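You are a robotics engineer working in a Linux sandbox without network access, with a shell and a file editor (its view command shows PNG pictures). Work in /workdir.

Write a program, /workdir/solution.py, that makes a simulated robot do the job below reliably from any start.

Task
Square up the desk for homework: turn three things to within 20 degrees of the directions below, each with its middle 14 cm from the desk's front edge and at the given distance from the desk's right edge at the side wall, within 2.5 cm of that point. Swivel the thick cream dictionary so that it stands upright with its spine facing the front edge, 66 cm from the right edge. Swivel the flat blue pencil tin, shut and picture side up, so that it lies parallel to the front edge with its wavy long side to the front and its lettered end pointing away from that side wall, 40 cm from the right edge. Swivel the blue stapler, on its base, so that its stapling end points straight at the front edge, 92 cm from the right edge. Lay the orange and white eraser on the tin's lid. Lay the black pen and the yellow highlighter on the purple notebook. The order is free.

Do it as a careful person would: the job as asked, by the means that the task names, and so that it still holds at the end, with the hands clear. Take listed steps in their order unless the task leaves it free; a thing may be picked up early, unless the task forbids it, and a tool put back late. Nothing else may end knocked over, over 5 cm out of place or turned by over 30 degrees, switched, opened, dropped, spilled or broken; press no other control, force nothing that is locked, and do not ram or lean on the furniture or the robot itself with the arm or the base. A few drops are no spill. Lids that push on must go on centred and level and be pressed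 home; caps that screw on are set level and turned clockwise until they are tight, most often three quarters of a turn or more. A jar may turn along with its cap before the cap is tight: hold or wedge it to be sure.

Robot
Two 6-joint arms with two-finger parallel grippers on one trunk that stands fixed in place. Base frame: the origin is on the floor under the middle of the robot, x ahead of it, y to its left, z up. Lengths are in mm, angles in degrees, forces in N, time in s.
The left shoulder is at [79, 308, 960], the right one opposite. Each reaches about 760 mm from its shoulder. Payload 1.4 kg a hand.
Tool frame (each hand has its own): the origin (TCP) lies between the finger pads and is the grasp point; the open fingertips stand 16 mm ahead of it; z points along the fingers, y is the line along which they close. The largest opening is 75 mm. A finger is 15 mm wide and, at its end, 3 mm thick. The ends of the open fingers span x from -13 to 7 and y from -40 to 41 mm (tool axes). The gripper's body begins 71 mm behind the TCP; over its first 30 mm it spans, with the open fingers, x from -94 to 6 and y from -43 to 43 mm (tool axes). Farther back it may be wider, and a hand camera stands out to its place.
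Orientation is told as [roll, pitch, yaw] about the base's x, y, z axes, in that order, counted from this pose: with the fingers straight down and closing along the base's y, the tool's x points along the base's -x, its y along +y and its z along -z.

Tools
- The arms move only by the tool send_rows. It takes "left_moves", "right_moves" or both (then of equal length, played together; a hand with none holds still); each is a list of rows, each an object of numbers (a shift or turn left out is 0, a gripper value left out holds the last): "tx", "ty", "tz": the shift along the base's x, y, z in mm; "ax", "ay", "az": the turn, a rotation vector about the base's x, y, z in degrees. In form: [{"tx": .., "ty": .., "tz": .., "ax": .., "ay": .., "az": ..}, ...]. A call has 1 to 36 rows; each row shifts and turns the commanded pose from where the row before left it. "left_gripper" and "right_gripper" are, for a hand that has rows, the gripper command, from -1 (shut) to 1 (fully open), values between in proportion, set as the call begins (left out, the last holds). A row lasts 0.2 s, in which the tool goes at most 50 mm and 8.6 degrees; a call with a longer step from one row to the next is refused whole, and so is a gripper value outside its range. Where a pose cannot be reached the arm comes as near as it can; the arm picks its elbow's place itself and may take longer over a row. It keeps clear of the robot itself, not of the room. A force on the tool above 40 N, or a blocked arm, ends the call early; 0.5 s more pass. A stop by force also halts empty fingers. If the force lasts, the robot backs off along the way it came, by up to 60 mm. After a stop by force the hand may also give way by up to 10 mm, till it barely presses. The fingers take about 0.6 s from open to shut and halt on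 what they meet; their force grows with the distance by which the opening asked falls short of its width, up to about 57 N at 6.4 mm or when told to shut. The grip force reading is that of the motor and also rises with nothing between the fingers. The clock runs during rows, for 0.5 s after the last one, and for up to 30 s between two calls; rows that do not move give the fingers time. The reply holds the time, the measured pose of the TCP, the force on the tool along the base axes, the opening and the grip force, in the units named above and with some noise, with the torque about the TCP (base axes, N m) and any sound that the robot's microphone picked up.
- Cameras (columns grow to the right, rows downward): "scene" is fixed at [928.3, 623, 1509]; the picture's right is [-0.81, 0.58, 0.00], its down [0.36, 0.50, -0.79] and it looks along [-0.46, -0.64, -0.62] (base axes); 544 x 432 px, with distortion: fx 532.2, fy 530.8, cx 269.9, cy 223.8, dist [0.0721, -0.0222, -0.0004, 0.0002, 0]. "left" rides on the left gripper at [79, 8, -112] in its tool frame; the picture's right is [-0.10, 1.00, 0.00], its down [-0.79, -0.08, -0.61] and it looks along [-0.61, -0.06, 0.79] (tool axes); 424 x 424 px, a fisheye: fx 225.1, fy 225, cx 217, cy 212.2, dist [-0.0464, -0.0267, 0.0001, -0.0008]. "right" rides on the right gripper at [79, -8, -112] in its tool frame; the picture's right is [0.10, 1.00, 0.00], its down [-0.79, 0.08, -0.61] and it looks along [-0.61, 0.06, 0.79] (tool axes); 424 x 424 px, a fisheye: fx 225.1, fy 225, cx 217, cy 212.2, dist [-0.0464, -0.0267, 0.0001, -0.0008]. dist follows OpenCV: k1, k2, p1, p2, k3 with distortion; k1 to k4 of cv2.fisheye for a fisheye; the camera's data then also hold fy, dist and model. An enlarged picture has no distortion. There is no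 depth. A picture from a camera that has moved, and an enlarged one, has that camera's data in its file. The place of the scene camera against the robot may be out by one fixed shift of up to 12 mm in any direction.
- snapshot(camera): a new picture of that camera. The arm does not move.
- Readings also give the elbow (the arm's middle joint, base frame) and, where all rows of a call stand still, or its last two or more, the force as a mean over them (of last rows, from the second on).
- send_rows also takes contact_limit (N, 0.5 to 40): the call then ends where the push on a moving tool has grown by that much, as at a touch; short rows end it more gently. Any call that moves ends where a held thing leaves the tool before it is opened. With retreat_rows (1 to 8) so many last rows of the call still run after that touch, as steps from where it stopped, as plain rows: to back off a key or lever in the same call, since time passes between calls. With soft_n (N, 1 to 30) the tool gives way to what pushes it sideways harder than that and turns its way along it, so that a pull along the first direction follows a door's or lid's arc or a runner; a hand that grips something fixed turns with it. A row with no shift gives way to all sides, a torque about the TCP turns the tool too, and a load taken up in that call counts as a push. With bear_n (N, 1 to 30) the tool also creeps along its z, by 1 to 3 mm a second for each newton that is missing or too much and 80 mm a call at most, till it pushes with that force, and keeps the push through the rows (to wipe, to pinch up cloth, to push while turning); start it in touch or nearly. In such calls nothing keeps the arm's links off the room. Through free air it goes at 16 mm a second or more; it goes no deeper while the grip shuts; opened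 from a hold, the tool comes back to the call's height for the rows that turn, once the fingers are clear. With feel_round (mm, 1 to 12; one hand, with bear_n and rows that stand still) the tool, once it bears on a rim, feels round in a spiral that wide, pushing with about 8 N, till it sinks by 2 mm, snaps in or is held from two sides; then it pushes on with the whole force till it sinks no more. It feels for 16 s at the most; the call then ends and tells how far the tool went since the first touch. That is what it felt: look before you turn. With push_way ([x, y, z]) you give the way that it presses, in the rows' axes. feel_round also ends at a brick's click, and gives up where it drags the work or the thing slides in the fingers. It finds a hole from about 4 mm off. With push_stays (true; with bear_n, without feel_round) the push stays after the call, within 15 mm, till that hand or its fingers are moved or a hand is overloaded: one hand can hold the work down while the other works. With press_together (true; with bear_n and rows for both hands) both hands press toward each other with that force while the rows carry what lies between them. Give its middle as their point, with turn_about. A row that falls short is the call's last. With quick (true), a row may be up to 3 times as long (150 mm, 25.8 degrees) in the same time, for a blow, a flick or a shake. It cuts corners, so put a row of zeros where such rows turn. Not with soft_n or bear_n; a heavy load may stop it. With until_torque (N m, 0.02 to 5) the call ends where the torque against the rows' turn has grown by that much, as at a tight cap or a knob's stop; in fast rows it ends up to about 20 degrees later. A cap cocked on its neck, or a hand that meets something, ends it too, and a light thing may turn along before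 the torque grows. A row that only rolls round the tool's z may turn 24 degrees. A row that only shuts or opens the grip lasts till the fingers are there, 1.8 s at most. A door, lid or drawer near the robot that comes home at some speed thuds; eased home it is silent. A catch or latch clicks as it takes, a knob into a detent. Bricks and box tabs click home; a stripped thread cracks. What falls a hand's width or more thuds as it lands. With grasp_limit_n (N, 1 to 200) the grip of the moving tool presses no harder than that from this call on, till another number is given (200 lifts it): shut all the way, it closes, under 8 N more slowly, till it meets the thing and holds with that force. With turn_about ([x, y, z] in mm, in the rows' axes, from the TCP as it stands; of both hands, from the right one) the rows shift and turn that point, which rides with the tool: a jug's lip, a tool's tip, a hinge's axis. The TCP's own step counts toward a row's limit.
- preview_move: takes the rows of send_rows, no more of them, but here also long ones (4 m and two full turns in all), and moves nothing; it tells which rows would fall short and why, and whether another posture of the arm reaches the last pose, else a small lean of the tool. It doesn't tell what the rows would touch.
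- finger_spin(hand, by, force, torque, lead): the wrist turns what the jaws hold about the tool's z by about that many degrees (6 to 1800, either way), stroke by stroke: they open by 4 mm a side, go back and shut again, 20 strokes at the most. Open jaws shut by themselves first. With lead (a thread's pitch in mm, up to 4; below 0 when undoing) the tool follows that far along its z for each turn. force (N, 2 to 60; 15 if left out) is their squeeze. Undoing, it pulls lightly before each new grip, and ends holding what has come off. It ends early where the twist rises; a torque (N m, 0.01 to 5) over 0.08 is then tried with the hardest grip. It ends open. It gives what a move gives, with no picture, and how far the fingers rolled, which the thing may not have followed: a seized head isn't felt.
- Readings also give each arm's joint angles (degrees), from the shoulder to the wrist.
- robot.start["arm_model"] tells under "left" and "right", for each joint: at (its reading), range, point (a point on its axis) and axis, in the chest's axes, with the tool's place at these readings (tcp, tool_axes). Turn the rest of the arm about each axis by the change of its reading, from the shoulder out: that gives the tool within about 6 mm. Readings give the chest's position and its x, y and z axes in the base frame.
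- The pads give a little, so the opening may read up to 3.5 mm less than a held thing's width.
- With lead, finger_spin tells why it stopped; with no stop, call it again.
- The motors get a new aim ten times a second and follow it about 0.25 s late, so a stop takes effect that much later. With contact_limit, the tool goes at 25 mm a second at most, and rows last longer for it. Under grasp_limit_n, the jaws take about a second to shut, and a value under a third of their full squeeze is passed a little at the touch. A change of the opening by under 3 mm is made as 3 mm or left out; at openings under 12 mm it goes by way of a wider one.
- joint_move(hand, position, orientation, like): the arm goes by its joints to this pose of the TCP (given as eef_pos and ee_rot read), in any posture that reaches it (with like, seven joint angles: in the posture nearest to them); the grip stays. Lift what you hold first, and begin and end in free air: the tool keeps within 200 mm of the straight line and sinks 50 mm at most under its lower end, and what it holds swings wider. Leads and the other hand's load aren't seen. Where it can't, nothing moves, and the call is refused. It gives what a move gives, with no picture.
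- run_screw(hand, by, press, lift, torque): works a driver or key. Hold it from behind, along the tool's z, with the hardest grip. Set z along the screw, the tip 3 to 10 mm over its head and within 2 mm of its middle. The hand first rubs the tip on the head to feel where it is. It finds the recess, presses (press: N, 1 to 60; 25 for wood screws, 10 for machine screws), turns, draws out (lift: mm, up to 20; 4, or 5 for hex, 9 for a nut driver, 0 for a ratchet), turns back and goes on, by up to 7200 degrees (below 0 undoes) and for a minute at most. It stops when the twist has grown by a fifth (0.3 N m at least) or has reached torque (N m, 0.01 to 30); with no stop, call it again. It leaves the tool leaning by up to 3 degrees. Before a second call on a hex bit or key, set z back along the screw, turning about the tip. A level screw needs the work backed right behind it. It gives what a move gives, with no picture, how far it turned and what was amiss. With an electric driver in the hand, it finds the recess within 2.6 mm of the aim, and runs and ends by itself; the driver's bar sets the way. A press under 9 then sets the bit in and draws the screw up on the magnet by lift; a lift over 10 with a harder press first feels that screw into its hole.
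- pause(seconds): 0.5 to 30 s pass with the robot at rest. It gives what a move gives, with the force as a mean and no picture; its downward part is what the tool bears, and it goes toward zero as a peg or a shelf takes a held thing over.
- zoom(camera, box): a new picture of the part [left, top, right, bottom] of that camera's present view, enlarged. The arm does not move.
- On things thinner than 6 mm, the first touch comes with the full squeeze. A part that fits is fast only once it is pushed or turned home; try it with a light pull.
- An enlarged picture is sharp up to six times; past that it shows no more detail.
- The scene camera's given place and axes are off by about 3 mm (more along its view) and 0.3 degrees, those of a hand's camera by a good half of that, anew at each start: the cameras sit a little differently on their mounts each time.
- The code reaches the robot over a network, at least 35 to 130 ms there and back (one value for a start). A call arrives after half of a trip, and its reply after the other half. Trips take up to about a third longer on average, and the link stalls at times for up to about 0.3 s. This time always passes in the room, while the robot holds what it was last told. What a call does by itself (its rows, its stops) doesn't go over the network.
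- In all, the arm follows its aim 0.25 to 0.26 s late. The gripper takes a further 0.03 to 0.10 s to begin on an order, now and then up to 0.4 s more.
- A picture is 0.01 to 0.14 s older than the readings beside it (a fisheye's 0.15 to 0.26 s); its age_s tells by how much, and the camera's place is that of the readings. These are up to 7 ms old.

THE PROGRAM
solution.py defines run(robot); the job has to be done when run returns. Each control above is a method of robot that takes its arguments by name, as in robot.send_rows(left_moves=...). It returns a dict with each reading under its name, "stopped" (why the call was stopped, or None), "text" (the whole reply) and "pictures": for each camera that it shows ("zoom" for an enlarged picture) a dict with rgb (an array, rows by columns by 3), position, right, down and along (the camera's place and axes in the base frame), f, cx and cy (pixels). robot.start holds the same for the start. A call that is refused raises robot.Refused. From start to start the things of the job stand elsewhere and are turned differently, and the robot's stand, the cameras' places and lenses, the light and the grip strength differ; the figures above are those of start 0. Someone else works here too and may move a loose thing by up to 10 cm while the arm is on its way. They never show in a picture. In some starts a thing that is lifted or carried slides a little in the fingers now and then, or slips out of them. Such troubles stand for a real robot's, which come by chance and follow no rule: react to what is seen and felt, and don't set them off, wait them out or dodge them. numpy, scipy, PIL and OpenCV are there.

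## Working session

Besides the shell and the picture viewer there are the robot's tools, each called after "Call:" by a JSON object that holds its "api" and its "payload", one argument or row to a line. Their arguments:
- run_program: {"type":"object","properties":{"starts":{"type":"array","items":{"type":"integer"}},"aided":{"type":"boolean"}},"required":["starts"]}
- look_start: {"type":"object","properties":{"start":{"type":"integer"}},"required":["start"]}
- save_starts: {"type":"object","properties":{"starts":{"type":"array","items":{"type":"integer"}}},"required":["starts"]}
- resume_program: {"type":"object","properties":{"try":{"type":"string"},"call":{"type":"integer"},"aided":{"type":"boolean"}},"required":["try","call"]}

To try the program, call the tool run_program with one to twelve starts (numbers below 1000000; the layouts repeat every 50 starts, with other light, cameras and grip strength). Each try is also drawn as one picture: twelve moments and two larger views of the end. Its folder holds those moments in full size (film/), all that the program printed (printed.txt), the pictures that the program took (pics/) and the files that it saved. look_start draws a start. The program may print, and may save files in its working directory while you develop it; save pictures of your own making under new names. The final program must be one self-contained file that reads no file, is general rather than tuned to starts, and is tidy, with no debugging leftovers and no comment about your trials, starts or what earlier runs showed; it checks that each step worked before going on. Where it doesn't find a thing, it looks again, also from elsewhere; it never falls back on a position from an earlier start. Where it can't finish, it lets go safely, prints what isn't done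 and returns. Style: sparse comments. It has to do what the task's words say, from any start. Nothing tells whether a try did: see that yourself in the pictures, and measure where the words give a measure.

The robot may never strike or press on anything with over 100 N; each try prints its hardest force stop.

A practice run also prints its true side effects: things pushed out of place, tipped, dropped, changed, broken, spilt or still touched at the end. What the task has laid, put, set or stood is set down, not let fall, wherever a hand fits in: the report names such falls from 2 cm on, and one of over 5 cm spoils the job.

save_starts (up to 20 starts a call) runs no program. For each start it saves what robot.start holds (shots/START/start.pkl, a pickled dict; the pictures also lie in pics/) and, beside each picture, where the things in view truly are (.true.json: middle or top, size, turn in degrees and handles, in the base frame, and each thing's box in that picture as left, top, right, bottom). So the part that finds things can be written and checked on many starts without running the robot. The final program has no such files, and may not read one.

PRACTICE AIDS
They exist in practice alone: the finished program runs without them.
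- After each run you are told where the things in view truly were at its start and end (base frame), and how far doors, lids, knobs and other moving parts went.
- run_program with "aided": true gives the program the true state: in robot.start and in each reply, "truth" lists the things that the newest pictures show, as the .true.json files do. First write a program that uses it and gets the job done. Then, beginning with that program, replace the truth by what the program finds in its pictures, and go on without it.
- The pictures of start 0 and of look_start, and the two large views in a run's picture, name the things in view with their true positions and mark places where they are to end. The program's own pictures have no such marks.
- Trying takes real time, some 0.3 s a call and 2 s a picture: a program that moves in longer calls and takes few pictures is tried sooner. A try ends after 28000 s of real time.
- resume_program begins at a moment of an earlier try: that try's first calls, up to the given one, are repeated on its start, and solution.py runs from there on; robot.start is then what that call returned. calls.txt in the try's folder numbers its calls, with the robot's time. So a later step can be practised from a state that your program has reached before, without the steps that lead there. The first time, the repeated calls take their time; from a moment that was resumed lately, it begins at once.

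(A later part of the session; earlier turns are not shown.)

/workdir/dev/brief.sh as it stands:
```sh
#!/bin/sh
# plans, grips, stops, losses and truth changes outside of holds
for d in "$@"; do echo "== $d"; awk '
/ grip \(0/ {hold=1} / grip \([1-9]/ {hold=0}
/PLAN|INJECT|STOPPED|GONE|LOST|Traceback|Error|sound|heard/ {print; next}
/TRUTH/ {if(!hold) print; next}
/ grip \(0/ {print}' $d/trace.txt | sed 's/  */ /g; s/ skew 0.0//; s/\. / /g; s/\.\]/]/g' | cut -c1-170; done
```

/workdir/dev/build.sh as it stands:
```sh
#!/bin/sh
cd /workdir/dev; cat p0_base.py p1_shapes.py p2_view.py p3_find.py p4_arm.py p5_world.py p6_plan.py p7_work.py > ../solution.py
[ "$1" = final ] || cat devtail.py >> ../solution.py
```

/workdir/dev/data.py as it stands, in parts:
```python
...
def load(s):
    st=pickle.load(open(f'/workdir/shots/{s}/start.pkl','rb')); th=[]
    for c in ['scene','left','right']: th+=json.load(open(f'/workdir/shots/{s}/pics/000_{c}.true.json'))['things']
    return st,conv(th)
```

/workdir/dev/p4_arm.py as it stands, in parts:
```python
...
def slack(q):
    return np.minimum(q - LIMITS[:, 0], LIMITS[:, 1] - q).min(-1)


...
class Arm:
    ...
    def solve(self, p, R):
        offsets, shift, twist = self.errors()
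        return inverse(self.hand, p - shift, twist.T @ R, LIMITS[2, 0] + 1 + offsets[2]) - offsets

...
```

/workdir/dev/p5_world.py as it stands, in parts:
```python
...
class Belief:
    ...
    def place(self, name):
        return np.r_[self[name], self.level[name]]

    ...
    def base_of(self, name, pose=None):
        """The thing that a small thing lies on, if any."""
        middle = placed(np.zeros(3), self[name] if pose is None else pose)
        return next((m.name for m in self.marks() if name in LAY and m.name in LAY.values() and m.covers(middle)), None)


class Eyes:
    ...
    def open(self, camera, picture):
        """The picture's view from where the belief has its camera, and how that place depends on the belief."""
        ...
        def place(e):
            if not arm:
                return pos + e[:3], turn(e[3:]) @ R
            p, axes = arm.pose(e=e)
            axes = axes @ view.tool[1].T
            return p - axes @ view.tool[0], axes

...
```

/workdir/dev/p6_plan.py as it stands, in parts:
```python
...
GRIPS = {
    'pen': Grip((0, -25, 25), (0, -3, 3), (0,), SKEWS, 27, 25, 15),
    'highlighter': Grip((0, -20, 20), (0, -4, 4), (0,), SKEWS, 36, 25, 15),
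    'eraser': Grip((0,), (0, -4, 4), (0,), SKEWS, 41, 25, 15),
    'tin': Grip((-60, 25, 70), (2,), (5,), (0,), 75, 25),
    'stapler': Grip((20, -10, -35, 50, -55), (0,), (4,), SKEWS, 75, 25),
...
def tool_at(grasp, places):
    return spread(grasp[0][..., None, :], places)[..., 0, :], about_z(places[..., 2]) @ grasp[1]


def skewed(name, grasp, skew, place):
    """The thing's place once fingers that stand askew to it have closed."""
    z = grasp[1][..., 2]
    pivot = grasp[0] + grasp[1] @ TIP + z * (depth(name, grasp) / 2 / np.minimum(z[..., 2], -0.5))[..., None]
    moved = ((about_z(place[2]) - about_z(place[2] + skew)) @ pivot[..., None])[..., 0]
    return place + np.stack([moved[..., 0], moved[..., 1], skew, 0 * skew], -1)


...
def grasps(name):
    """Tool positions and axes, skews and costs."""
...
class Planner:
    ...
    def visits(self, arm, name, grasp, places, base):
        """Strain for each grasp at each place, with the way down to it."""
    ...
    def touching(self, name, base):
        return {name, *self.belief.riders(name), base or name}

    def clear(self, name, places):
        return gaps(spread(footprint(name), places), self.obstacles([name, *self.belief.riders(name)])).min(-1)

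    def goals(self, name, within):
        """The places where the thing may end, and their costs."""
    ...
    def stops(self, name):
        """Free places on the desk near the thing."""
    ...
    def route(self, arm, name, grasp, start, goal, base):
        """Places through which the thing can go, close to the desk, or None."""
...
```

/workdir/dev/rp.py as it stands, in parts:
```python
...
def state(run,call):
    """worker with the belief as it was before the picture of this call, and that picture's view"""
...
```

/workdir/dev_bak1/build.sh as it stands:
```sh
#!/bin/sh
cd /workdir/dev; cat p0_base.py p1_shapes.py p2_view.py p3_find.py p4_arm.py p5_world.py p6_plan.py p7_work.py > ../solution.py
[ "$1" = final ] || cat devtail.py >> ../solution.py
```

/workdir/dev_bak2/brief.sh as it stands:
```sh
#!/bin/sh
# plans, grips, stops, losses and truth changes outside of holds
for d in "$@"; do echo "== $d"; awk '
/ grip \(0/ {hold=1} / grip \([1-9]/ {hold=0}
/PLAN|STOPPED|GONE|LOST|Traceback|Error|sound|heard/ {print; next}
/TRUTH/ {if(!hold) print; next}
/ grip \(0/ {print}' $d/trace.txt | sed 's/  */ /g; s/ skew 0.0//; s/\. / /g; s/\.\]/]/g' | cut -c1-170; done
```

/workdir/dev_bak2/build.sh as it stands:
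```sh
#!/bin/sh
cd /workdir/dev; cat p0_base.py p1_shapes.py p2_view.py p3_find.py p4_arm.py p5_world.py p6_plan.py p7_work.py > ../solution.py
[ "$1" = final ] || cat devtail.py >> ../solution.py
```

Call:
{"api": "run_program", "payload": {
  "starts": [100,103,108,112],
  "aided": true
}}

```text
start 100: the program ran to its end; ended at 305 s after 182 calls; force stops 0; side effects: eraser tipped; pen was let fall 2 cm into its place; picture: runs/015_start100/film.png
truly, at the start (base frame, mm): book middle [553.0, 93.0, 887.0], turned -45.0 degrees; desk front strip top [505.0, 140.0, 780.0], turned -90.0 degrees; stapler middle [484.0, 342.0, 796.0], turned -50.0 degrees; highlighter middle [405.0, -219.0, 788.0], turned -100.0 degrees; notebook middle [578.0, -407.0, 786.0], turned -94.0 degrees; blue pencil tin middle [529.0, -132.0, 791.0], turned -40.0 degrees; eraser middle [395.0, -7.0, 786.0], turned 3.0 degrees; pen middle [414.0, -422.0, 785.0], turned 70.0 degrees; highlighter cap middle [396.0, -267.0, 788.0], turned -101.0 degrees; stapler arm middle [485.0, 341.0, 821.0], turned to -0.0 degrees (shut 0.0, open 9.0); pencil tin lid middle [530.0, -130.0, 804.0], turned to -0.0 degrees (shut 0.0, open 130.0)
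truly, at the end (base frame, mm): book middle [507.0, 97.0, 887.0], turned -91.0 degrees; desk front strip top [505.0, 140.0, 780.0], turned -90.0 degrees; stapler middle [514.0, 360.0, 796.0], turned 0.0 degrees; highlighter middle [563.0, -412.0, 801.0], turned 176.0 degrees; notebook middle [578.0, -407.0, 786.0], turned -94.0 degrees; blue pencil tin middle [511.0, -156.0, 791.0], turned -90.0 degrees; eraser middle [463.0, -77.0, 791.0], turned 75.0 degrees; pen middle [533.0, -364.0, 797.0], turned 167.0 degrees; pencil tin lid middle [513.0, -155.0, 804.0], turned to -0.0 degrees (shut 0.0, open 130.0); stapler arm middle [516.0, 360.0, 821.0], turned to -0.0 degrees (shut 0.0, open 9.0); highlighter cap middle [515.0, -415.0, 801.0], turned -174.0 degrees
truly, parts that move: stapler arm turns from 0 (shut) to 9 (open) degrees: -0 at the start, -0 to -0 on the way, -0 at the end; pencil tin lid turns from 0 (shut) to 130 (open) degrees: -0 at the start, -0 to -0 on the way, -0 at the end; top drawer unit drawer slides from 0 (shut) to 445 (open) mm: 0 at the start, 0 to 0 on the way, 0 at the end; dark brown magazine cover turns from 0 (shut) to 180 (open) degrees: -0 at the start, -0 to -0 on the way, -0 at the end; navy magazine cover turns from 0 (shut) to 180 (open) degrees: -0 at the start, -0 to -0 on the way, -0 at the end; thick reading book cover turns from 0 (shut) to 180 (open) degrees: -0 at the start, -0 to -0 on the way, -0 at the end; backpack zip pull turns from 0 (shut) to 175 (open) degrees: 25 at the start, 25 to 25 on the way, 25 at the end; white basketball magazine cover turns from 0 (shut) to 180 (open) degrees: -0 at the start, -0 to -0 on the way, -0 at the end
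Interrupted: injected loss
Interrupted: injected loss
Interrupted: injected loss
Interrupted: injected loss
Interrupted: injected loss
Interrupted: injected loss
Not done: eraser
calls 183 pics 55 cpu 42

start 103: the program ran to its end; ended at 363 s after 215 calls; force stops 0; side effects: none; picture: runs/015_start103/film.png
truly, at the start (base frame, mm): book middle [663.0, 60.0, 887.0], turned -45.0 degrees; desk front strip top [555.0, 140.0, 780.0], turned -90.0 degrees; stapler middle [543.0, 396.0, 796.0], turned -50.0 degrees; highlighter middle [455.0, -219.0, 788.0], turned -100.0 degrees; notebook middle [605.0, -442.0, 786.0], turned 1.0 degrees; blue pencil tin middle [579.0, -132.0, 791.0], turned -40.0 degrees; eraser middle [496.0, 13.0, 786.0], turned 5.0 degrees; pen middle [466.0, -382.0, 785.0], turned -114.0 degrees; highlighter cap middle [446.0, -267.0, 788.0], turned -101.0 degrees; stapler arm middle [544.0, 395.0, 821.0], turned to -0.0 degrees (shut 0.0, open 9.0); pencil tin lid middle [580.0, -130.0, 804.0], turned to -0.0 degrees (shut 0.0, open 130.0)
truly, at the end (base frame, mm): book middle [559.0, 105.0, 887.0], turned -91.0 degrees; desk front strip top [555.0, 140.0, 780.0], turned -90.0 degrees; stapler middle [559.0, 370.0, 796.0], turned 0.0 degrees; highlighter middle [605.0, -414.0, 801.0], turned -89.0 degrees; notebook middle [605.0, -443.0, 786.0], turned 1.0 degrees; blue pencil tin middle [561.0, -157.0, 791.0], turned -90.0 degrees; eraser middle [581.0, -110.0, 811.0], turned -77.0 degrees; pen middle [602.0, -471.0, 798.0], turned -14.0 degrees; stapler arm middle [560.0, 370.0, 821.0], turned to -0.0 degrees (shut 0.0, open 9.0); pencil tin lid middle [563.0, -156.0, 804.0], turned to -0.0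 degrees (shut 0.0, open 130.0); highlighter cap middle [557.0, -415.0, 801.0], turned -89.0 degrees
truly, parts that move: stapler arm turns from 0 (shut) to 9 (open) degrees: -0 at the start, -0 to -0 on the way, -0 at the end; pencil tin lid turns from 0 (shut) to 130 (open) degrees: -0 at the start, -0 to -0 on the way, -0 at the end; top drawer unit drawer slides from 0 (shut) to 445 (open) mm: 0 at the start, 0 to 0 on the way, 0 at the end; dark brown magazine cover turns from 0 (shut) to 180 (open) degrees: -0 at the start, -0 to -0 on the way, -0 at the end; navy magazine cover turns from 0 (shut) to 180 (open) degrees: -0 at the start, -0 to -0 on the way, -0 at the end; thick reading book cover turns from 0 (shut) to 180 (open) degrees: -0 at the start, -0 to -0 on the way, -0 at the end; backpack zip pull turns from 0 (shut) to 175 (open) degrees: 25 at the start, 25 to 25 on the way, 25 at the end; document case lid turns from 0 (shut) to 175 (open) degrees: -0 at the start, -0 to -0 on the way, -0 at the end
Interrupted: injected loss
Interrupted: injected loss
Interrupted: injected loss
Interrupted: injected loss
Interrupted: injected loss
Interrupted: injected loss
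Done.
calls 216 pics 65 cpu 44

start 108: the program ran to its end; ended at 514 s after 323 calls; force stops 0; side effects: none; picture: runs/015_start108/film.png
truly, at the start (base frame, mm): book middle [487.0, 113.0, 887.0], turned -45.0 degrees; desk front strip top [555.0, 140.0, 780.0], turned -90.0 degrees; stapler middle [558.0, 483.0, 796.0], turned -50.0 degrees; highlighter middle [455.0, -219.0, 788.0], turned -100.0 degrees; notebook middle [624.0, -438.0, 786.0], turned -80.0 degrees; blue pencil tin middle [579.0, -132.0, 791.0], turned -40.0 degrees; eraser middle [472.0, 7.0, 786.0], turned 177.0 degrees; pen middle [455.0, -376.0, 785.0], turned 92.0 degrees; highlighter cap middle [446.0, -267.0, 788.0], turned -101.0 degrees; stapler arm middle [559.0, 482.0, 821.0], turned to -0.0 degrees (shut 0.0, open 9.0); pencil tin lid middle [580.0, -130.0, 804.0], turned to -0.0 degrees (shut 0.0, open 130.0)
truly, at the end (base frame, mm): book middle [559.0, 112.0, 887.0], turned -89.0 degrees; desk front strip top [555.0, 140.0, 780.0], turned -90.0 degrees; stapler middle [562.0, 371.0, 796.0], turned 0.0 degrees; highlighter middle [624.0, -413.0, 801.0], turned 101.0 degrees; notebook middle [624.0, -439.0, 786.0], turned -80.0 degrees; blue pencil tin middle [566.0, -142.0, 791.0], turned -63.0 degrees; eraser middle [477.0, -39.0, 800.0], turned 145.0 degrees; pen middle [616.0, -467.0, 799.0], turned 175.0 degrees; pencil tin lid middle [567.0, -141.0, 804.0], turned to -0.0 degrees (shut 0.0, open 130.0); stapler arm middle [564.0, 371.0, 821.0], turned to -0.0 degrees (shut 0.0, open 9.0); highlighter cap middle [577.0, -422.0, 801.0], turned 101.0 degrees
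truly, parts that move: stapler arm turns from 0 (shut) to 9 (open) degrees: -0 at the start, -0 to -0 on the way, -0 at the end; pencil tin lid turns from 0 (shut) to 130 (open) degrees: -0 at the start, -0 to -0 on the way, -0 at the end; top drawer unit drawer slides from 0 (shut) to 445 (open) mm: 0 at the start, 0 to 0 on the way, 0 at the end; dark brown magazine cover turns from 0 (shut) to 180 (open) degrees: -0 at the start, -0 to -0 on the way, -0 at the end; navy magazine cover turns from 0 (shut) to 180 (open) degrees: -0 at the start, -0 to -0 on the way, -0 at the end; thick reading book cover turns from 0 (shut) to 180 (open) degrees: -0 at the start, -0 to -0 on the way, -0 at the end; backpack zip pull turns from 0 (shut) to 175 (open) degrees: 25 at the start, 25 to 25 on the way, 25 at the end; document case lid turns from 0 (shut) to 175 (open) degrees: -0 at the start, -0 to -0 on the way, -0 at the end
Interrupted: injected loss
Interrupted: injected loss
Interrupted: injected loss
Interrupted: injected loss
Interrupted: injected loss
Interrupted: injected loss
Not done: tin, eraser
calls 324 pics 134 cpu 99

start 112: the program ran to its end; ended at 303 s after 186 calls; force stops 0; side effects: none; picture: runs/015_start112/film.png
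truly, at the start (base frame, mm): book middle [651.0, 174.0, 887.0], turned -45.0 degrees; desk front strip top [555.0, 140.0, 780.0], turned -90.0 degrees; stapler middle [540.0, 330.0, 796.0], turned -50.0 degrees; highlighter middle [455.0, -219.0, 788.0], turned -100.0 degrees; notebook middle [615.0, -406.0, 786.0], turned -178.0 degrees; blue pencil tin middle [599.0, -181.0, 791.0], turned -40.0 degrees; eraser middle [541.0, -3.0, 786.0], turned 23.0 degrees; pen middle [482.0, -441.0, 785.0], turned -113.0 degrees; highlighter cap middle [446.0, -267.0, 788.0], turned -101.0 degrees; stapler arm middle [541.0, 329.0, 821.0], turned to -0.0 degrees (shut 0.0, open 9.0); pencil tin lid middle [600.0, -179.0, 804.0], turned to -0.0 degrees (shut 0.0, open 130.0)
truly, at the end (base frame, mm): book middle [557.0, 113.0, 887.0], turned -89.0 degrees; desk front strip top [555.0, 140.0, 780.0], turned -90.0 degrees; stapler middle [561.0, 366.0, 796.0], turned 0.0 degrees; highlighter middle [614.0, -374.0, 801.0], turned -173.0 degrees; notebook middle [615.0, -406.0, 786.0], turned -178.0 degrees; blue pencil tin middle [599.0, -181.0, 791.0], turned -40.0 degrees; eraser middle [559.0, -58.0, 786.0], turned 3.0 degrees; pen middle [608.0, -436.0, 797.0], turned 1.0 degrees; highlighter cap middle [566.0, -376.0, 801.0], turned -178.0 degrees; pencil tin lid middle [600.0, -179.0, 804.0], turned to -0.0 degrees (shut 0.0, open 130.0); stapler arm middle [562.0, 366.0, 821.0], turned to -0.0 degrees (shut 0.0, open 9.0)
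truly, parts that move: stapler arm turns from 0 (shut) to 9 (open) degrees: -0 at the start, -0 to -0 on the way, -0 at the end; pencil tin lid turns from 0 (shut) to 130 (open) degrees: -0 at the start, -0 to -0 on the way, -0 at the end; top drawer unit drawer slides from 0 (shut) to 445 (open) mm: 0 at the start, 0 to 0 on the way, 0 at the end; dark brown magazine cover turns from 0 (shut) to 180 (open) degrees: -0 at the start, -0 to -0 on the way, -0 at the end; navy magazine cover turns from 0 (shut) to 180 (open) degrees: -0 at the start, -0 to -0 on the way, -0 at the end; thick reading book cover turns from 0 (shut) to 180 (open) degrees: -0 at the start, -0 to -0 on the way, -0 at the end; backpack zip pull turns from 0 (shut) to 175 (open) degrees: 25 at the start, 25 to 25 on the way, 25 at the end; green exercise book cover turns from 0 (shut) to 180 (open) degrees: -0 at the start, -0 to -0 on the way, -0 at the end
Interrupted: injected loss
Interrupted: injected loss
Interrupted: injected loss
Interrupted: injected loss
Interrupted: injected loss
Not done: tin, eraser
calls 187 pics 52 cpu 42
```

```bash
cd /workdir; sh dev/brief.sh runs/015_start112 | awk '$1>=60' | grep -v "look scene" | cut -c1-130;  sh dev/brief.sh runs/015_start108 | awk '$1>=120' | grep -v "look scene" | uniq -f9 | cut -c1-130 | head -50
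```

```text
== runs/015_start112
60 STOPPED anchor right [528.2, -436.3, 829.2] [ 528.7 -436 829.8] [0.9, -1.0, -0.4]
64 PLAN eraser right lean 30 tip [0 0 0] cost 0.9 [531.2 -8.1 23.6 0 ] -> [ 601.5 -180.3 -40.2 25 ]
75 TRUTH eraser [541 -3 786 23] -> [540 0 786 23]
75 grip (0, 25) 21.1 21.4
76 INJECT drop eraser 5 24
81 STOPPED anchor right [545.4, -60.7, 842.6] [545.6 -60.5 842.7] [2.8, 0.6, -0.3]
82 PLAN book right lean 75 tip [-24 0 175] cost 4.3 [652.5 171.6 45.1 0 ] -> [563.1 107.6 -0.1 0 ]
93 grip (0, 200) 51.8 57.1
94 INJECT drop book 21 36
96 STOPPED anchor right [591.0, 119.2, 962.4] [590.4 120.8 965.9] [2.2, 0.9, -0.1]
101 PLAN book left lean 55 tip [-24 0 175] cost 3.1 [630.7 136.7 23.1 0 ] -> [561.4 107.2 -0.1 0 ]
101 PLAN book left lean 45 tip [ 0 0 175] cost 0.9 [608.9 219.1 24.9 0 ] -> [561.4 107.2 -0.1 0 ]
101 INJECT moved book [630.7 136.7 23.1 0 ] believed [608.9 219.1 24.9 0 ]
104 PLAN book left lean 55 tip [-24 0 175] cost 3.2 [635.3 140.4 24.2 0 ] -> [561.5 107.2 -0.1 0 ]
115 grip (0, 200) 52.1 57.2
126 PLAN stapler left lean 15 tip [-10 0 4] cost 0.7 [542 330.8 310 0 ] -> [562.1 366.8 359.9 0 ]
126 PLAN stapler left lean 15 tip [-10 0 4] cost 0.8 [483.3 314.2 306.4 0 ] -> [562.1 366.8 359.9 0 ]
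126 INJECT moved stapler [542 330.8 310 0 ] believed [483.3 314.2 306.4 0 ]
128 PLAN stapler left lean 15 tip [-10 0 4] cost 0.7 [543.8 332.2 309.4 0 ] -> [563.4 366.8 359.9 0 ]
138 grip (0, 25) 37.6 22.7
138 INJECT drop stapler 19 23
140 STOPPED anchor left [540.9, 359.5, 799.1] [540.3 360.2 798.7] [0.7, 0.1, -0.6]
144 PLAN pen right lean 20 tip [25 3 0] cost 9.6 [ 517.1 -445.8 99.2 0 ] -> [ 612 -433.8 182 13 ]
154 TRUTH pen [ 517 -443 784 -82] -> [ 515 -444 784 -82]
154 grip (0, 25) 11.2 24.9
162 PLAN none ['tin', 'eraser']
167 PLAN stapler left lean 15 tip [-10 0 4] cost 0.2 [558.1 355 -6.8 0 ] -> [560.4 364.9 -0 0 ]
175 grip (0, 25) 37.6 22.3
181 PLAN none ['tin', 'eraser']
186 PLAN none ['tin', 'eraser']
== runs/015_start108
123 PLAN tin right lean 10 tip [70 2 5] cost 5.8 [ 564.2 -133.6 -62.5 0 ] -> [ 559.1 -144.7 -89.9 0 ]
130 PLAN tin right lean 30 tip [70 2 5] cost 7.9 [ 563.5 -135.2 -62.6 0 ] -> [ 552.7 -144.5 -82.9 0 ]
137 PLAN tin right lean 10 tip [70 2 5] cost 6.6 [ 562.7 -135 -62.2 0 ] -> [ 553.3 -144.6 -90 0 ]
139 PLAN book right lean 55 tip [-40 0 175] cost 8.7 [483.7 120.3 45.4 0 ] -> [559.1 109.4 0 0 ]
150 grip (0, 200) 51.8 52.3
153 STOPPED anchor right [459.0, 101.7, 974.7] [461.6 100.2 975.9] [-1.4, -1.2, -2.0]
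158 PLAN eraser right lean 15 tip [ 0 -4 0] skew -12.0 cost 5.7 [480.7 14.4 -12.6 0 ] -> [ 553.6 -117.3 -62.2 25 ]
167 TRUTH eraser [472 7 786 177] -> [472 4 786 164]
167 grip (0, 25) 21.4 23.1
173 STOPPED anchor right [507.3, -56.7, 853.1] [507.2 -57.1 852.3] [0.9, 1.7, 0.2]
177 PLAN eraser right lean 35 tip [0 4 0] cost 5.6 [486.8 -34.6 153.1 0 ] -> [ 564.7 -133.2 117.3 25 ]
180 GONE {'eraser'}
185 PLAN book left lean 40 tip [-40 0 175] cost 3.7 [497.1 135.8 29.1 0 ] -> [558.3 115.7 0.1 0 ]
185 PLAN book left lean 40 tip [ 0 0 175] cost 0.7 [544 135.4 26.8 0 ] -> [558.3 115.7 0.1 0 ]
185 INJECT moved book [497.1 135.8 29.1 0 ] believed [544 135.4 26.8 0 ]
187 look left boo*:0.81/108 sta:0.89/35 LOST ['eraser'] [503.8 135.5 28.9 0 ] dz 289.0
192 PLAN book left lean 40 tip [-40 0 175] cost 3.7 [497.5 135.6 29 0 ] -> [558.5 115.8 0.1 0 ]
194 look left des:0.98/59 boo*:0.77/170 tin:0.86/19 sta:0.85/31 LOST ['eraser'] [498.5 134.4 29 0 ] dz 282.4
196 look left des:0.98/59 boo*:0.85/143 tin:0.87/22 sta:0.85/33 LOST ['eraser'] [498.6 135.1 28.9 0 ] dz 238.8
200 look left des:0.92/76 boo:0.84/157 tin:0.80/25 sta:0.73/34 LOST ['eraser'] dz 185.2
201 grip (0, 200) 51.8 52.3
209 look left boo*:0.84/123 not:0.90/18 tin:0.88/50 sta:0.91/27 hig:0.96/10 LOST ['eraser'] [558.6 118.3 1.6 0 ] dz 285.7
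214 PLAN tin right lean 10 tip [70 2 5] cost 5.5 [ 563.4 -135 -62.6 0 ] -> [ 558.9 -144.3 -89.9 0 ]
216 look right des:1.00/38 not:0.99/41 tin*:0.99/77 pen:0.92/23 LOST ['eraser'] [ 564.3 -135.4 -62.6 0 ] dz 101.4
218 look right des:0.85/35 not:0.99/35 tin*:0.92/78 pen:0.77/15 LOST ['eraser'] [ 565.9 -134.8 -62.5 0 ] dz 50.6
221 look right des:0.99/39 not:0.99/52 tin*:0.96/73 hig:0.99/15 pen:0.91/27 LOST ['eraser'] [ 563.2 -136.2 -62.7 0 ] dz 105.4
226 PLAN tin right lean 10 tip [70 2 5] cost 6.3 [ 563.5 -135.2 -62.6 0 ] -> [ 552.9 -144.3 -89.9 0 ]
228 look right des:1.00/38 not:0.99/43 tin*:0.98/71 pen:0.89/26 LOST ['eraser'] [ 565.4 -135.8 -62.4 0 ] dz 98.5
230 look right des:0.87/36 not:0.90/30 tin*:0.61/81 pen:0.82/14 LOST ['eraser'] [ 567.3 -132.7 -61.6 0 ] dz 53.4
232 STOPPED anchor right [605.4, -196.5, 834.9] [ 607.3 -196.6 840.7] [5.4, 2.1, -0.2]
234 GONE {'tin'}
234 look right des:1.00/38 not:0.66/50 tin*:0.04/66 hig:0.62/9 pen:0.84/27 LOST ['eraser'] [ 567.1 -132.2 -61.6 0 ] dz 90.8
235 look right des:0.99/38 not:0.99/53 tin*:0.97/89 hig:0.96/15 pen:0.92/26 LOST ['eraser'] [ 562.7 -135.8 -62.6 0 ] dz 107.8
240 PLAN tin right lean 10 tip [70 2 5] cost 5.8 [ 563.4 -135.2 -62.6 0 ] -> [ 558.8 -144.2 -89.9 0 ]
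242 GONE {'tin'}
242 look right des:0.97/40 not:0.08/46 tin*:0.05/70 hig:0.00/7 pen:0.90/27 LOST ['eraser'] [ 563.4 -135.2 -62.6 0 ] dz 103.6
243 look right des:1.00/40 not:0.99/36 tin*:0.97/76 pen:0.89/25 LOST ['eraser'] [ 565.5 -135.1 -62.6 0 ] dz 86.2
245 look right des:0.80/37 not:0.99/35 tin*:0.79/74 pen:0.84/16 LOST ['eraser'] [ 566.4 -133.5 -61.7 0 ] dz 48.8
248 look right des:0.99/38 not:0.95/55 tin*:0.94/72 hig:0.84/17 pen:0.91/29 LOST ['eraser'] [ 562.3 -135.8 -63 0 ] dz 104.3
253 PLAN pen right lean 40 tip [25 3 0] cost 12.5 [ 494.4 -410 107.1 0 ] -> [ 622.4 -456.5 175.7 13 ]
255 look right des:0.82/49 not:0.92/78 hig:0.81/44 pen*:0.72/39 LOST ['eraser'] [ 497.3 -409.5 106.8 0 ] dz 69.2
257 look right des:0.13/43 not:0.79/63 hig:0.64/54 pen*:0.46/40 LOST ['eraser'] [ 497.2 -409.7 106.8 0 ] dz 36.7
261 look right des:0.75/46 not:0.94/82 hig:0.85/45 pen*:0.73/41 LOST ['eraser'] [ 496.2 -408.8 107.2 0 ] dz 78.7
266 PLAN pen right lean 40 tip [25 3 0] cost 12.7 [ 494.8 -409 107.5 0 ] -> [ 622.4 -456.3 175.6 13 ]
268 look right des:0.89/47 not:0.93/81 hig:0.90/45 pen*:0.71/41 LOST ['eraser'] [ 494 -409.1 107.5 0 ] dz 79.0
270 look right des:0.95/44 not:0.82/61 hig:0.68/53 pen*:0.54/40 LOST ['eraser'] [ 494.1 -409.1 107.5 0 ] dz 37.3
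274 look right des:0.89/47 not:0.95/82 hig:0.89/44 pen*:0.74/41 LOST ['eraser'] [ 494.7 -408.9 107.8 0 ] dz 79.8
279 PLAN pen right lean 40 tip [25 3 0] cost 12.4 [ 494.6 -409.3 107.6 0 ] -> [ 622.4 -456.3 175.7 13 ]
281 look right des:0.90/47 not:0.94/80 hig:0.89/45 pen*:0.72/40 LOST ['eraser'] [ 494.4 -409.9 107.6 0 ] dz 75.8
```

View /workdir/runs/015_start112/film.png

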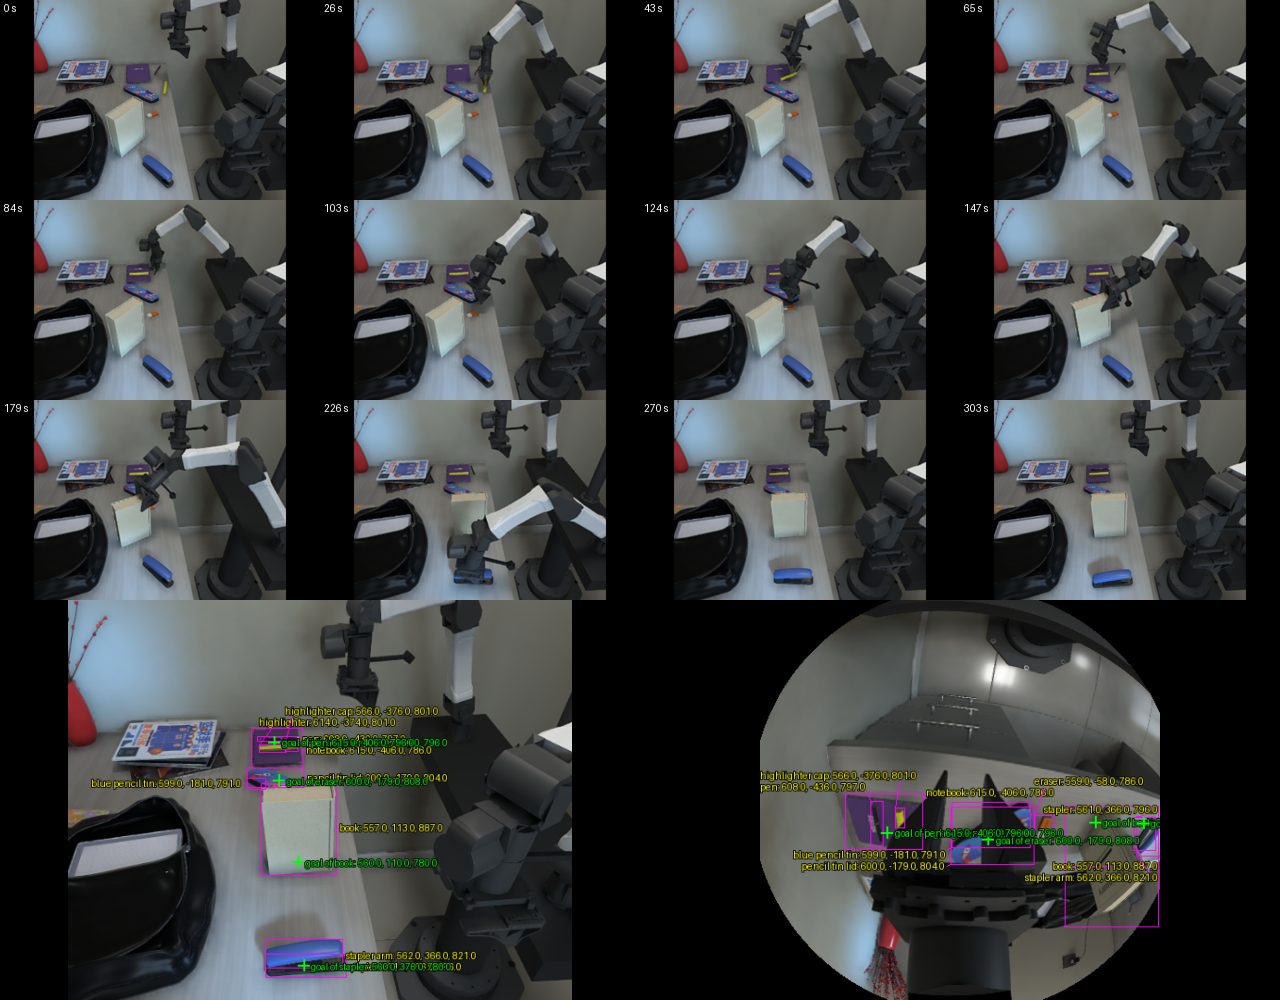

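```bash
cd /workdir/dev; sh build.sh; cat > t29.py <<'E'
from rp import *
np.set_printoptions(suppress=True,precision=1,linewidth=200)
w,view,log,views=state(sys.argv[1],int(sys.argv[2])); b=w.belief; P=w.planner
for n in b.level: print(n,b.place(n))
for name in sys.argv[3:]:
    for within in (9,18): print(name,'goals',within,len(P.goals(name,within)[0]))
    print('stops',len(P.stops(name)[0]))
    for arm in w.arms.values():
        p,R,skew,cost=grasps(name); starts=skewed(name,(p,R),skew,b.place(name))
        extra,_=P.visits(arm,name,(p,R),starts[:,None],b.base_of(name))
        tp,tR=tool_at((p,R),starts); q=arm.solve(tp,tR); ok=slack(q)>4
        room=P.room(arm,q[ok],GRIPS[name].opening,P.touching(name,b.base_of(name)))
        print(arm.hand,'reach',ok.sum(),'room>0',(room>0).sum(),'best room',room.max(initial=-99).round(1),'visit ok',np.isfinite(extra).sum(),'skew ok',(np.isfinite(extra[:,0])&((skew==0)|(P.clear(name,starts)>10))).sum())
    for f in (P.direct,P.halfway):
        pl=f(name,18); print(f.__name__,pl and (pl.arm.hand,pl.cost,pl.route[-1]))
E
OMP_NUM_THREADS=1 python3 t29.py ../runs/015_start112 186 eraser tin; awk '$1>=76 && $1<=82' ../runs/015_start112/trace.txt | sed 's/  */ /g' | cut -c1-150
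```

```text
desk [ 419.8 -554.4    0.     0. ]
book [556.2 111.3   1.1   0. ]
notebook [ 611.7 -404.6   91.7    0. ]
tin [ 598.4 -184.1  320.1    0. ]
stapler [560.7 365.    0.5   0. ]
highlighter [ 607.1 -375.8    2.1   13. ]
pen [ 603.6 -435.1 -177.4   13. ]
eraser [550.3 -63.1   3.    0. ]
eraser goals 9 38
eraser goals 18 38
stops 152
right reach 145 room>0 10 best room 6.7 visit ok 7 skew ok 0
left reach 66 room>0 0 best room -4.9 visit ok 0 skew ok 0
direct None
halfway None
tin goals 9 0
tin goals 18 0
stops 28
right reach 24 room>0 11 best room 30.7 visit ok 10 skew ok 10
left reach 4 room>0 1 best room 7.0 visit ok 1 skew ok 1
direct None
halfway None
76 TRUTH eraser [540. 0. 786. 23.] -> [538. -3. 815. 23.]
76 move r 4 err [-1.2 0.5 -4. ] dq [ 0.1 0.2 0.5 -0.6 0. -0.1] F [ 1. 0. -3.] w 21.1 
76 INJECT drop eraser 5 24
77 TRUTH eraser [538. -3. 815. 23.] -> [558. -58. 815. 4.]
78 TRUTH eraser [558. -58. 815. 4.] -> [559. -58. 786. 3.]
81 STOPPED anchor right [545.4, -60.7, 842.6] [545.6 -60.5 842.7] [2.8, 0.6, -0.3]
82 grip (41,) 40.9 0.1
82 PLAN book right lean 75 tip [-24. 0. 175.] skew 0.0 cost 4.3 [652.5 171.6 45.1 0. ] -> [563.1 107.6 -0.1 0. ]
```

```bash
cd /workdir/dev; awk '$1>=226 && $1<=235' ../runs/015_start108/trace.txt | sed 's/  */ /g' | cut -c1-150; python3 - <<'E'
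import pickle
log,_=pickle.load(open('/workdir/runs/015_start108/log.pkl','rb'))
for i in range(227,234):
    n,kw,r=log[i]; print(i,n,r.get('right_joint angles'),r.get('right_eef_pos'),r.get('right_ee_rot'),r.get('t'))
E
awk '$1>=253 && $1<=262' ../runs/015_start108/trace.txt | sed 's/  */ /g' | cut -c1-150; OMP_NUM_THREADS=1 python3 rp.py ../runs/015_start108 255 257 228
```

```text
226 look scene des:1.00/133 boo:0.84/54 sta:0.85/81 LOST ['eraser'] 
226 PLAN tin right lean 10 tip [70. 2. 5.] skew 0.0 cost 6.3 [ 563.5 -135.2 -62.6 0. ] -> [ 552.9 -144.3 -89.9 0. ]
227 move r 22 err [ 1.3 -0.5 1.3] dq [-0. -0.3 0.3 -0.5 0.2 0.1] F [-7. -1. 0.] w 74.9 
228 look right des:1.00/38 not:0.99/43 tin*:0.98/71 pen:0.89/26 LOST ['eraser'] [ 565.4 -135.8 -62.4 0. ] dz 98.5
229 move r 4 err [-0.2 0.7 3. ] dq [ 0.1 0.2 -1. 0.8 0. 0.2] F [-12. -4. 0.] w 74.9 
230 look right des:0.87/36 not:0.90/30 tin*:0.61/81 pen:0.82/14 LOST ['eraser'] [ 567.3 -132.7 -61.6 0. ] dz 53.4
232 STOPPED anchor right [605.4, -196.5, 834.9] [ 607.3 -196.6 840.7] [5.4, 2.1, -0.2]
232 move r 1 err [ 1.4 1.4 -0.5] dq [ 0.1 2.2 -4.3 2.2 0. 0. ] F [ 5. 2. -0.] w 74.9 
233 move r 3 err [ 0.4 0.1 -7.6] dq [-0. 0.7 0.4 -0.6 -0. -0.3] F [11. 2. 1.] w 74.9 
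234 GONE {'tin'}
234 look right des:1.00/38 not:0.66/50 tin*:0.04/66 hig:0.62/9 pen:0.84/27 LOST ['eraser'] [ 567.1 -132.2 -61.6 0. ] dz 90.8
235 look scene des:1.00/49 boo:0.98/53 not:0.99/37 tin*:0.92/157 pen:0.91/13 LOST ['eraser'] [ 563.5 -134.9 -62.6 0. ] 
235 look right des:0.99/38 not:0.99/53 tin*:0.97/89 hig:0.96/15 pen:0.92/26 LOST ['eraser'] [ 562.7 -135.8 -62.6 0. ] dz 107.8
227 send_rows [17.7, 54.9, 0.0, 49.3, 71.7, 97.1, -103.8] [570.4, -203.2, 877.4] [-2.3, 7.9, 121.1] 373.1
228 snapshot None None None None
229 send_rows [17.1, 71.6, 0.0, 26.6, 77.6, 97.1, -104.8] [603.9, -198.0, 835.4] [-2.3, 7.9, 121.5] 375.4
230 snapshot None None None None
231 send_rows [17.2, 72.9, 0.0, 22.9, 79.3, 97.1, -104.8] [607.0, -196.4, 840.1] [-2.9, 8.1, 121.5] 377.2
232 joint_move [17.2, 73.6, 0.0, 22.7, 79.6, 97.1, -104.8] [605.4, -196.5, 834.9] [-2.2, 7.9, 121.6] 378.0
233 send_rows [17.5, 56.4, 0.0, 47.7, 72.2, 97.1, -104.7] [573.1, -204.2, 871.8] [-1.7, 7.8, 121.9] 379.4
253 look scene des:0.99/134 boo:0.83/53 sta:0.86/81 LOST ['eraser'] 
253 PLAN pen right lean 40 tip [25. 3. 0.] skew 0.0 cost 12.5 [ 494.4 -410. 107.1 0. ] -> [ 622.4 -456.5 175.7 13. ]
254 move r 15 err [-2.2 -0.2 -2.1] dq [-0.1 -0.1 0.7 -0.6 -0.1 -0.1] F [-3. 1. 2.] w 27.1 
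255 look right des:0.82/49 not:0.92/78 hig:0.81/44 pen*:0.72/39 LOST ['eraser'] [ 497.3 -409.5 106.8 0. ] dz 69.2
256 move r 4 err [ 3.3 -0.5 0.8] dq [-0. 0.2 -0.4 -0.3 0. -0.2] F [-0. 1. 1.] w 27.1 
257 look right des:0.13/43 not:0.79/63 hig:0.64/54 pen*:0.46/40 LOST ['eraser'] [ 497.2 -409.7 106.8 0. ] dz 36.7
258 look scene des:0.97/24 not:0.98/195 tin:0.99/102 hig:0.99/81 pen*:0.46/29 LOST ['eraser'] [ 497.3 -409.7 106.8 0. ] 
259 move r 1 err [-0.3 0. -0.1] dq [-0. 0. 0. 0.1 0. 0.1] F [0. 1. 0.] w 27.1 
260 move r 3 err [-2.8 1.9 -1.3] dq [0.3 0. 0.2 0.6 0.1 0.4] F [ 4. -0. -1.] w 27.1 
261 look right des:0.75/46 not:0.94/82 hig:0.85/45 pen*:0.73/41 LOST ['eraser'] [ 496.2 -408.8 107.2 0. ] dz 78.7
262 move r 15 err [-1.8 -0.7 2. ] dq [ 0.1 -0.3 -0.1 0.5 0.1 0. ] F [ 2. 0. -2.] w 27.1 
```

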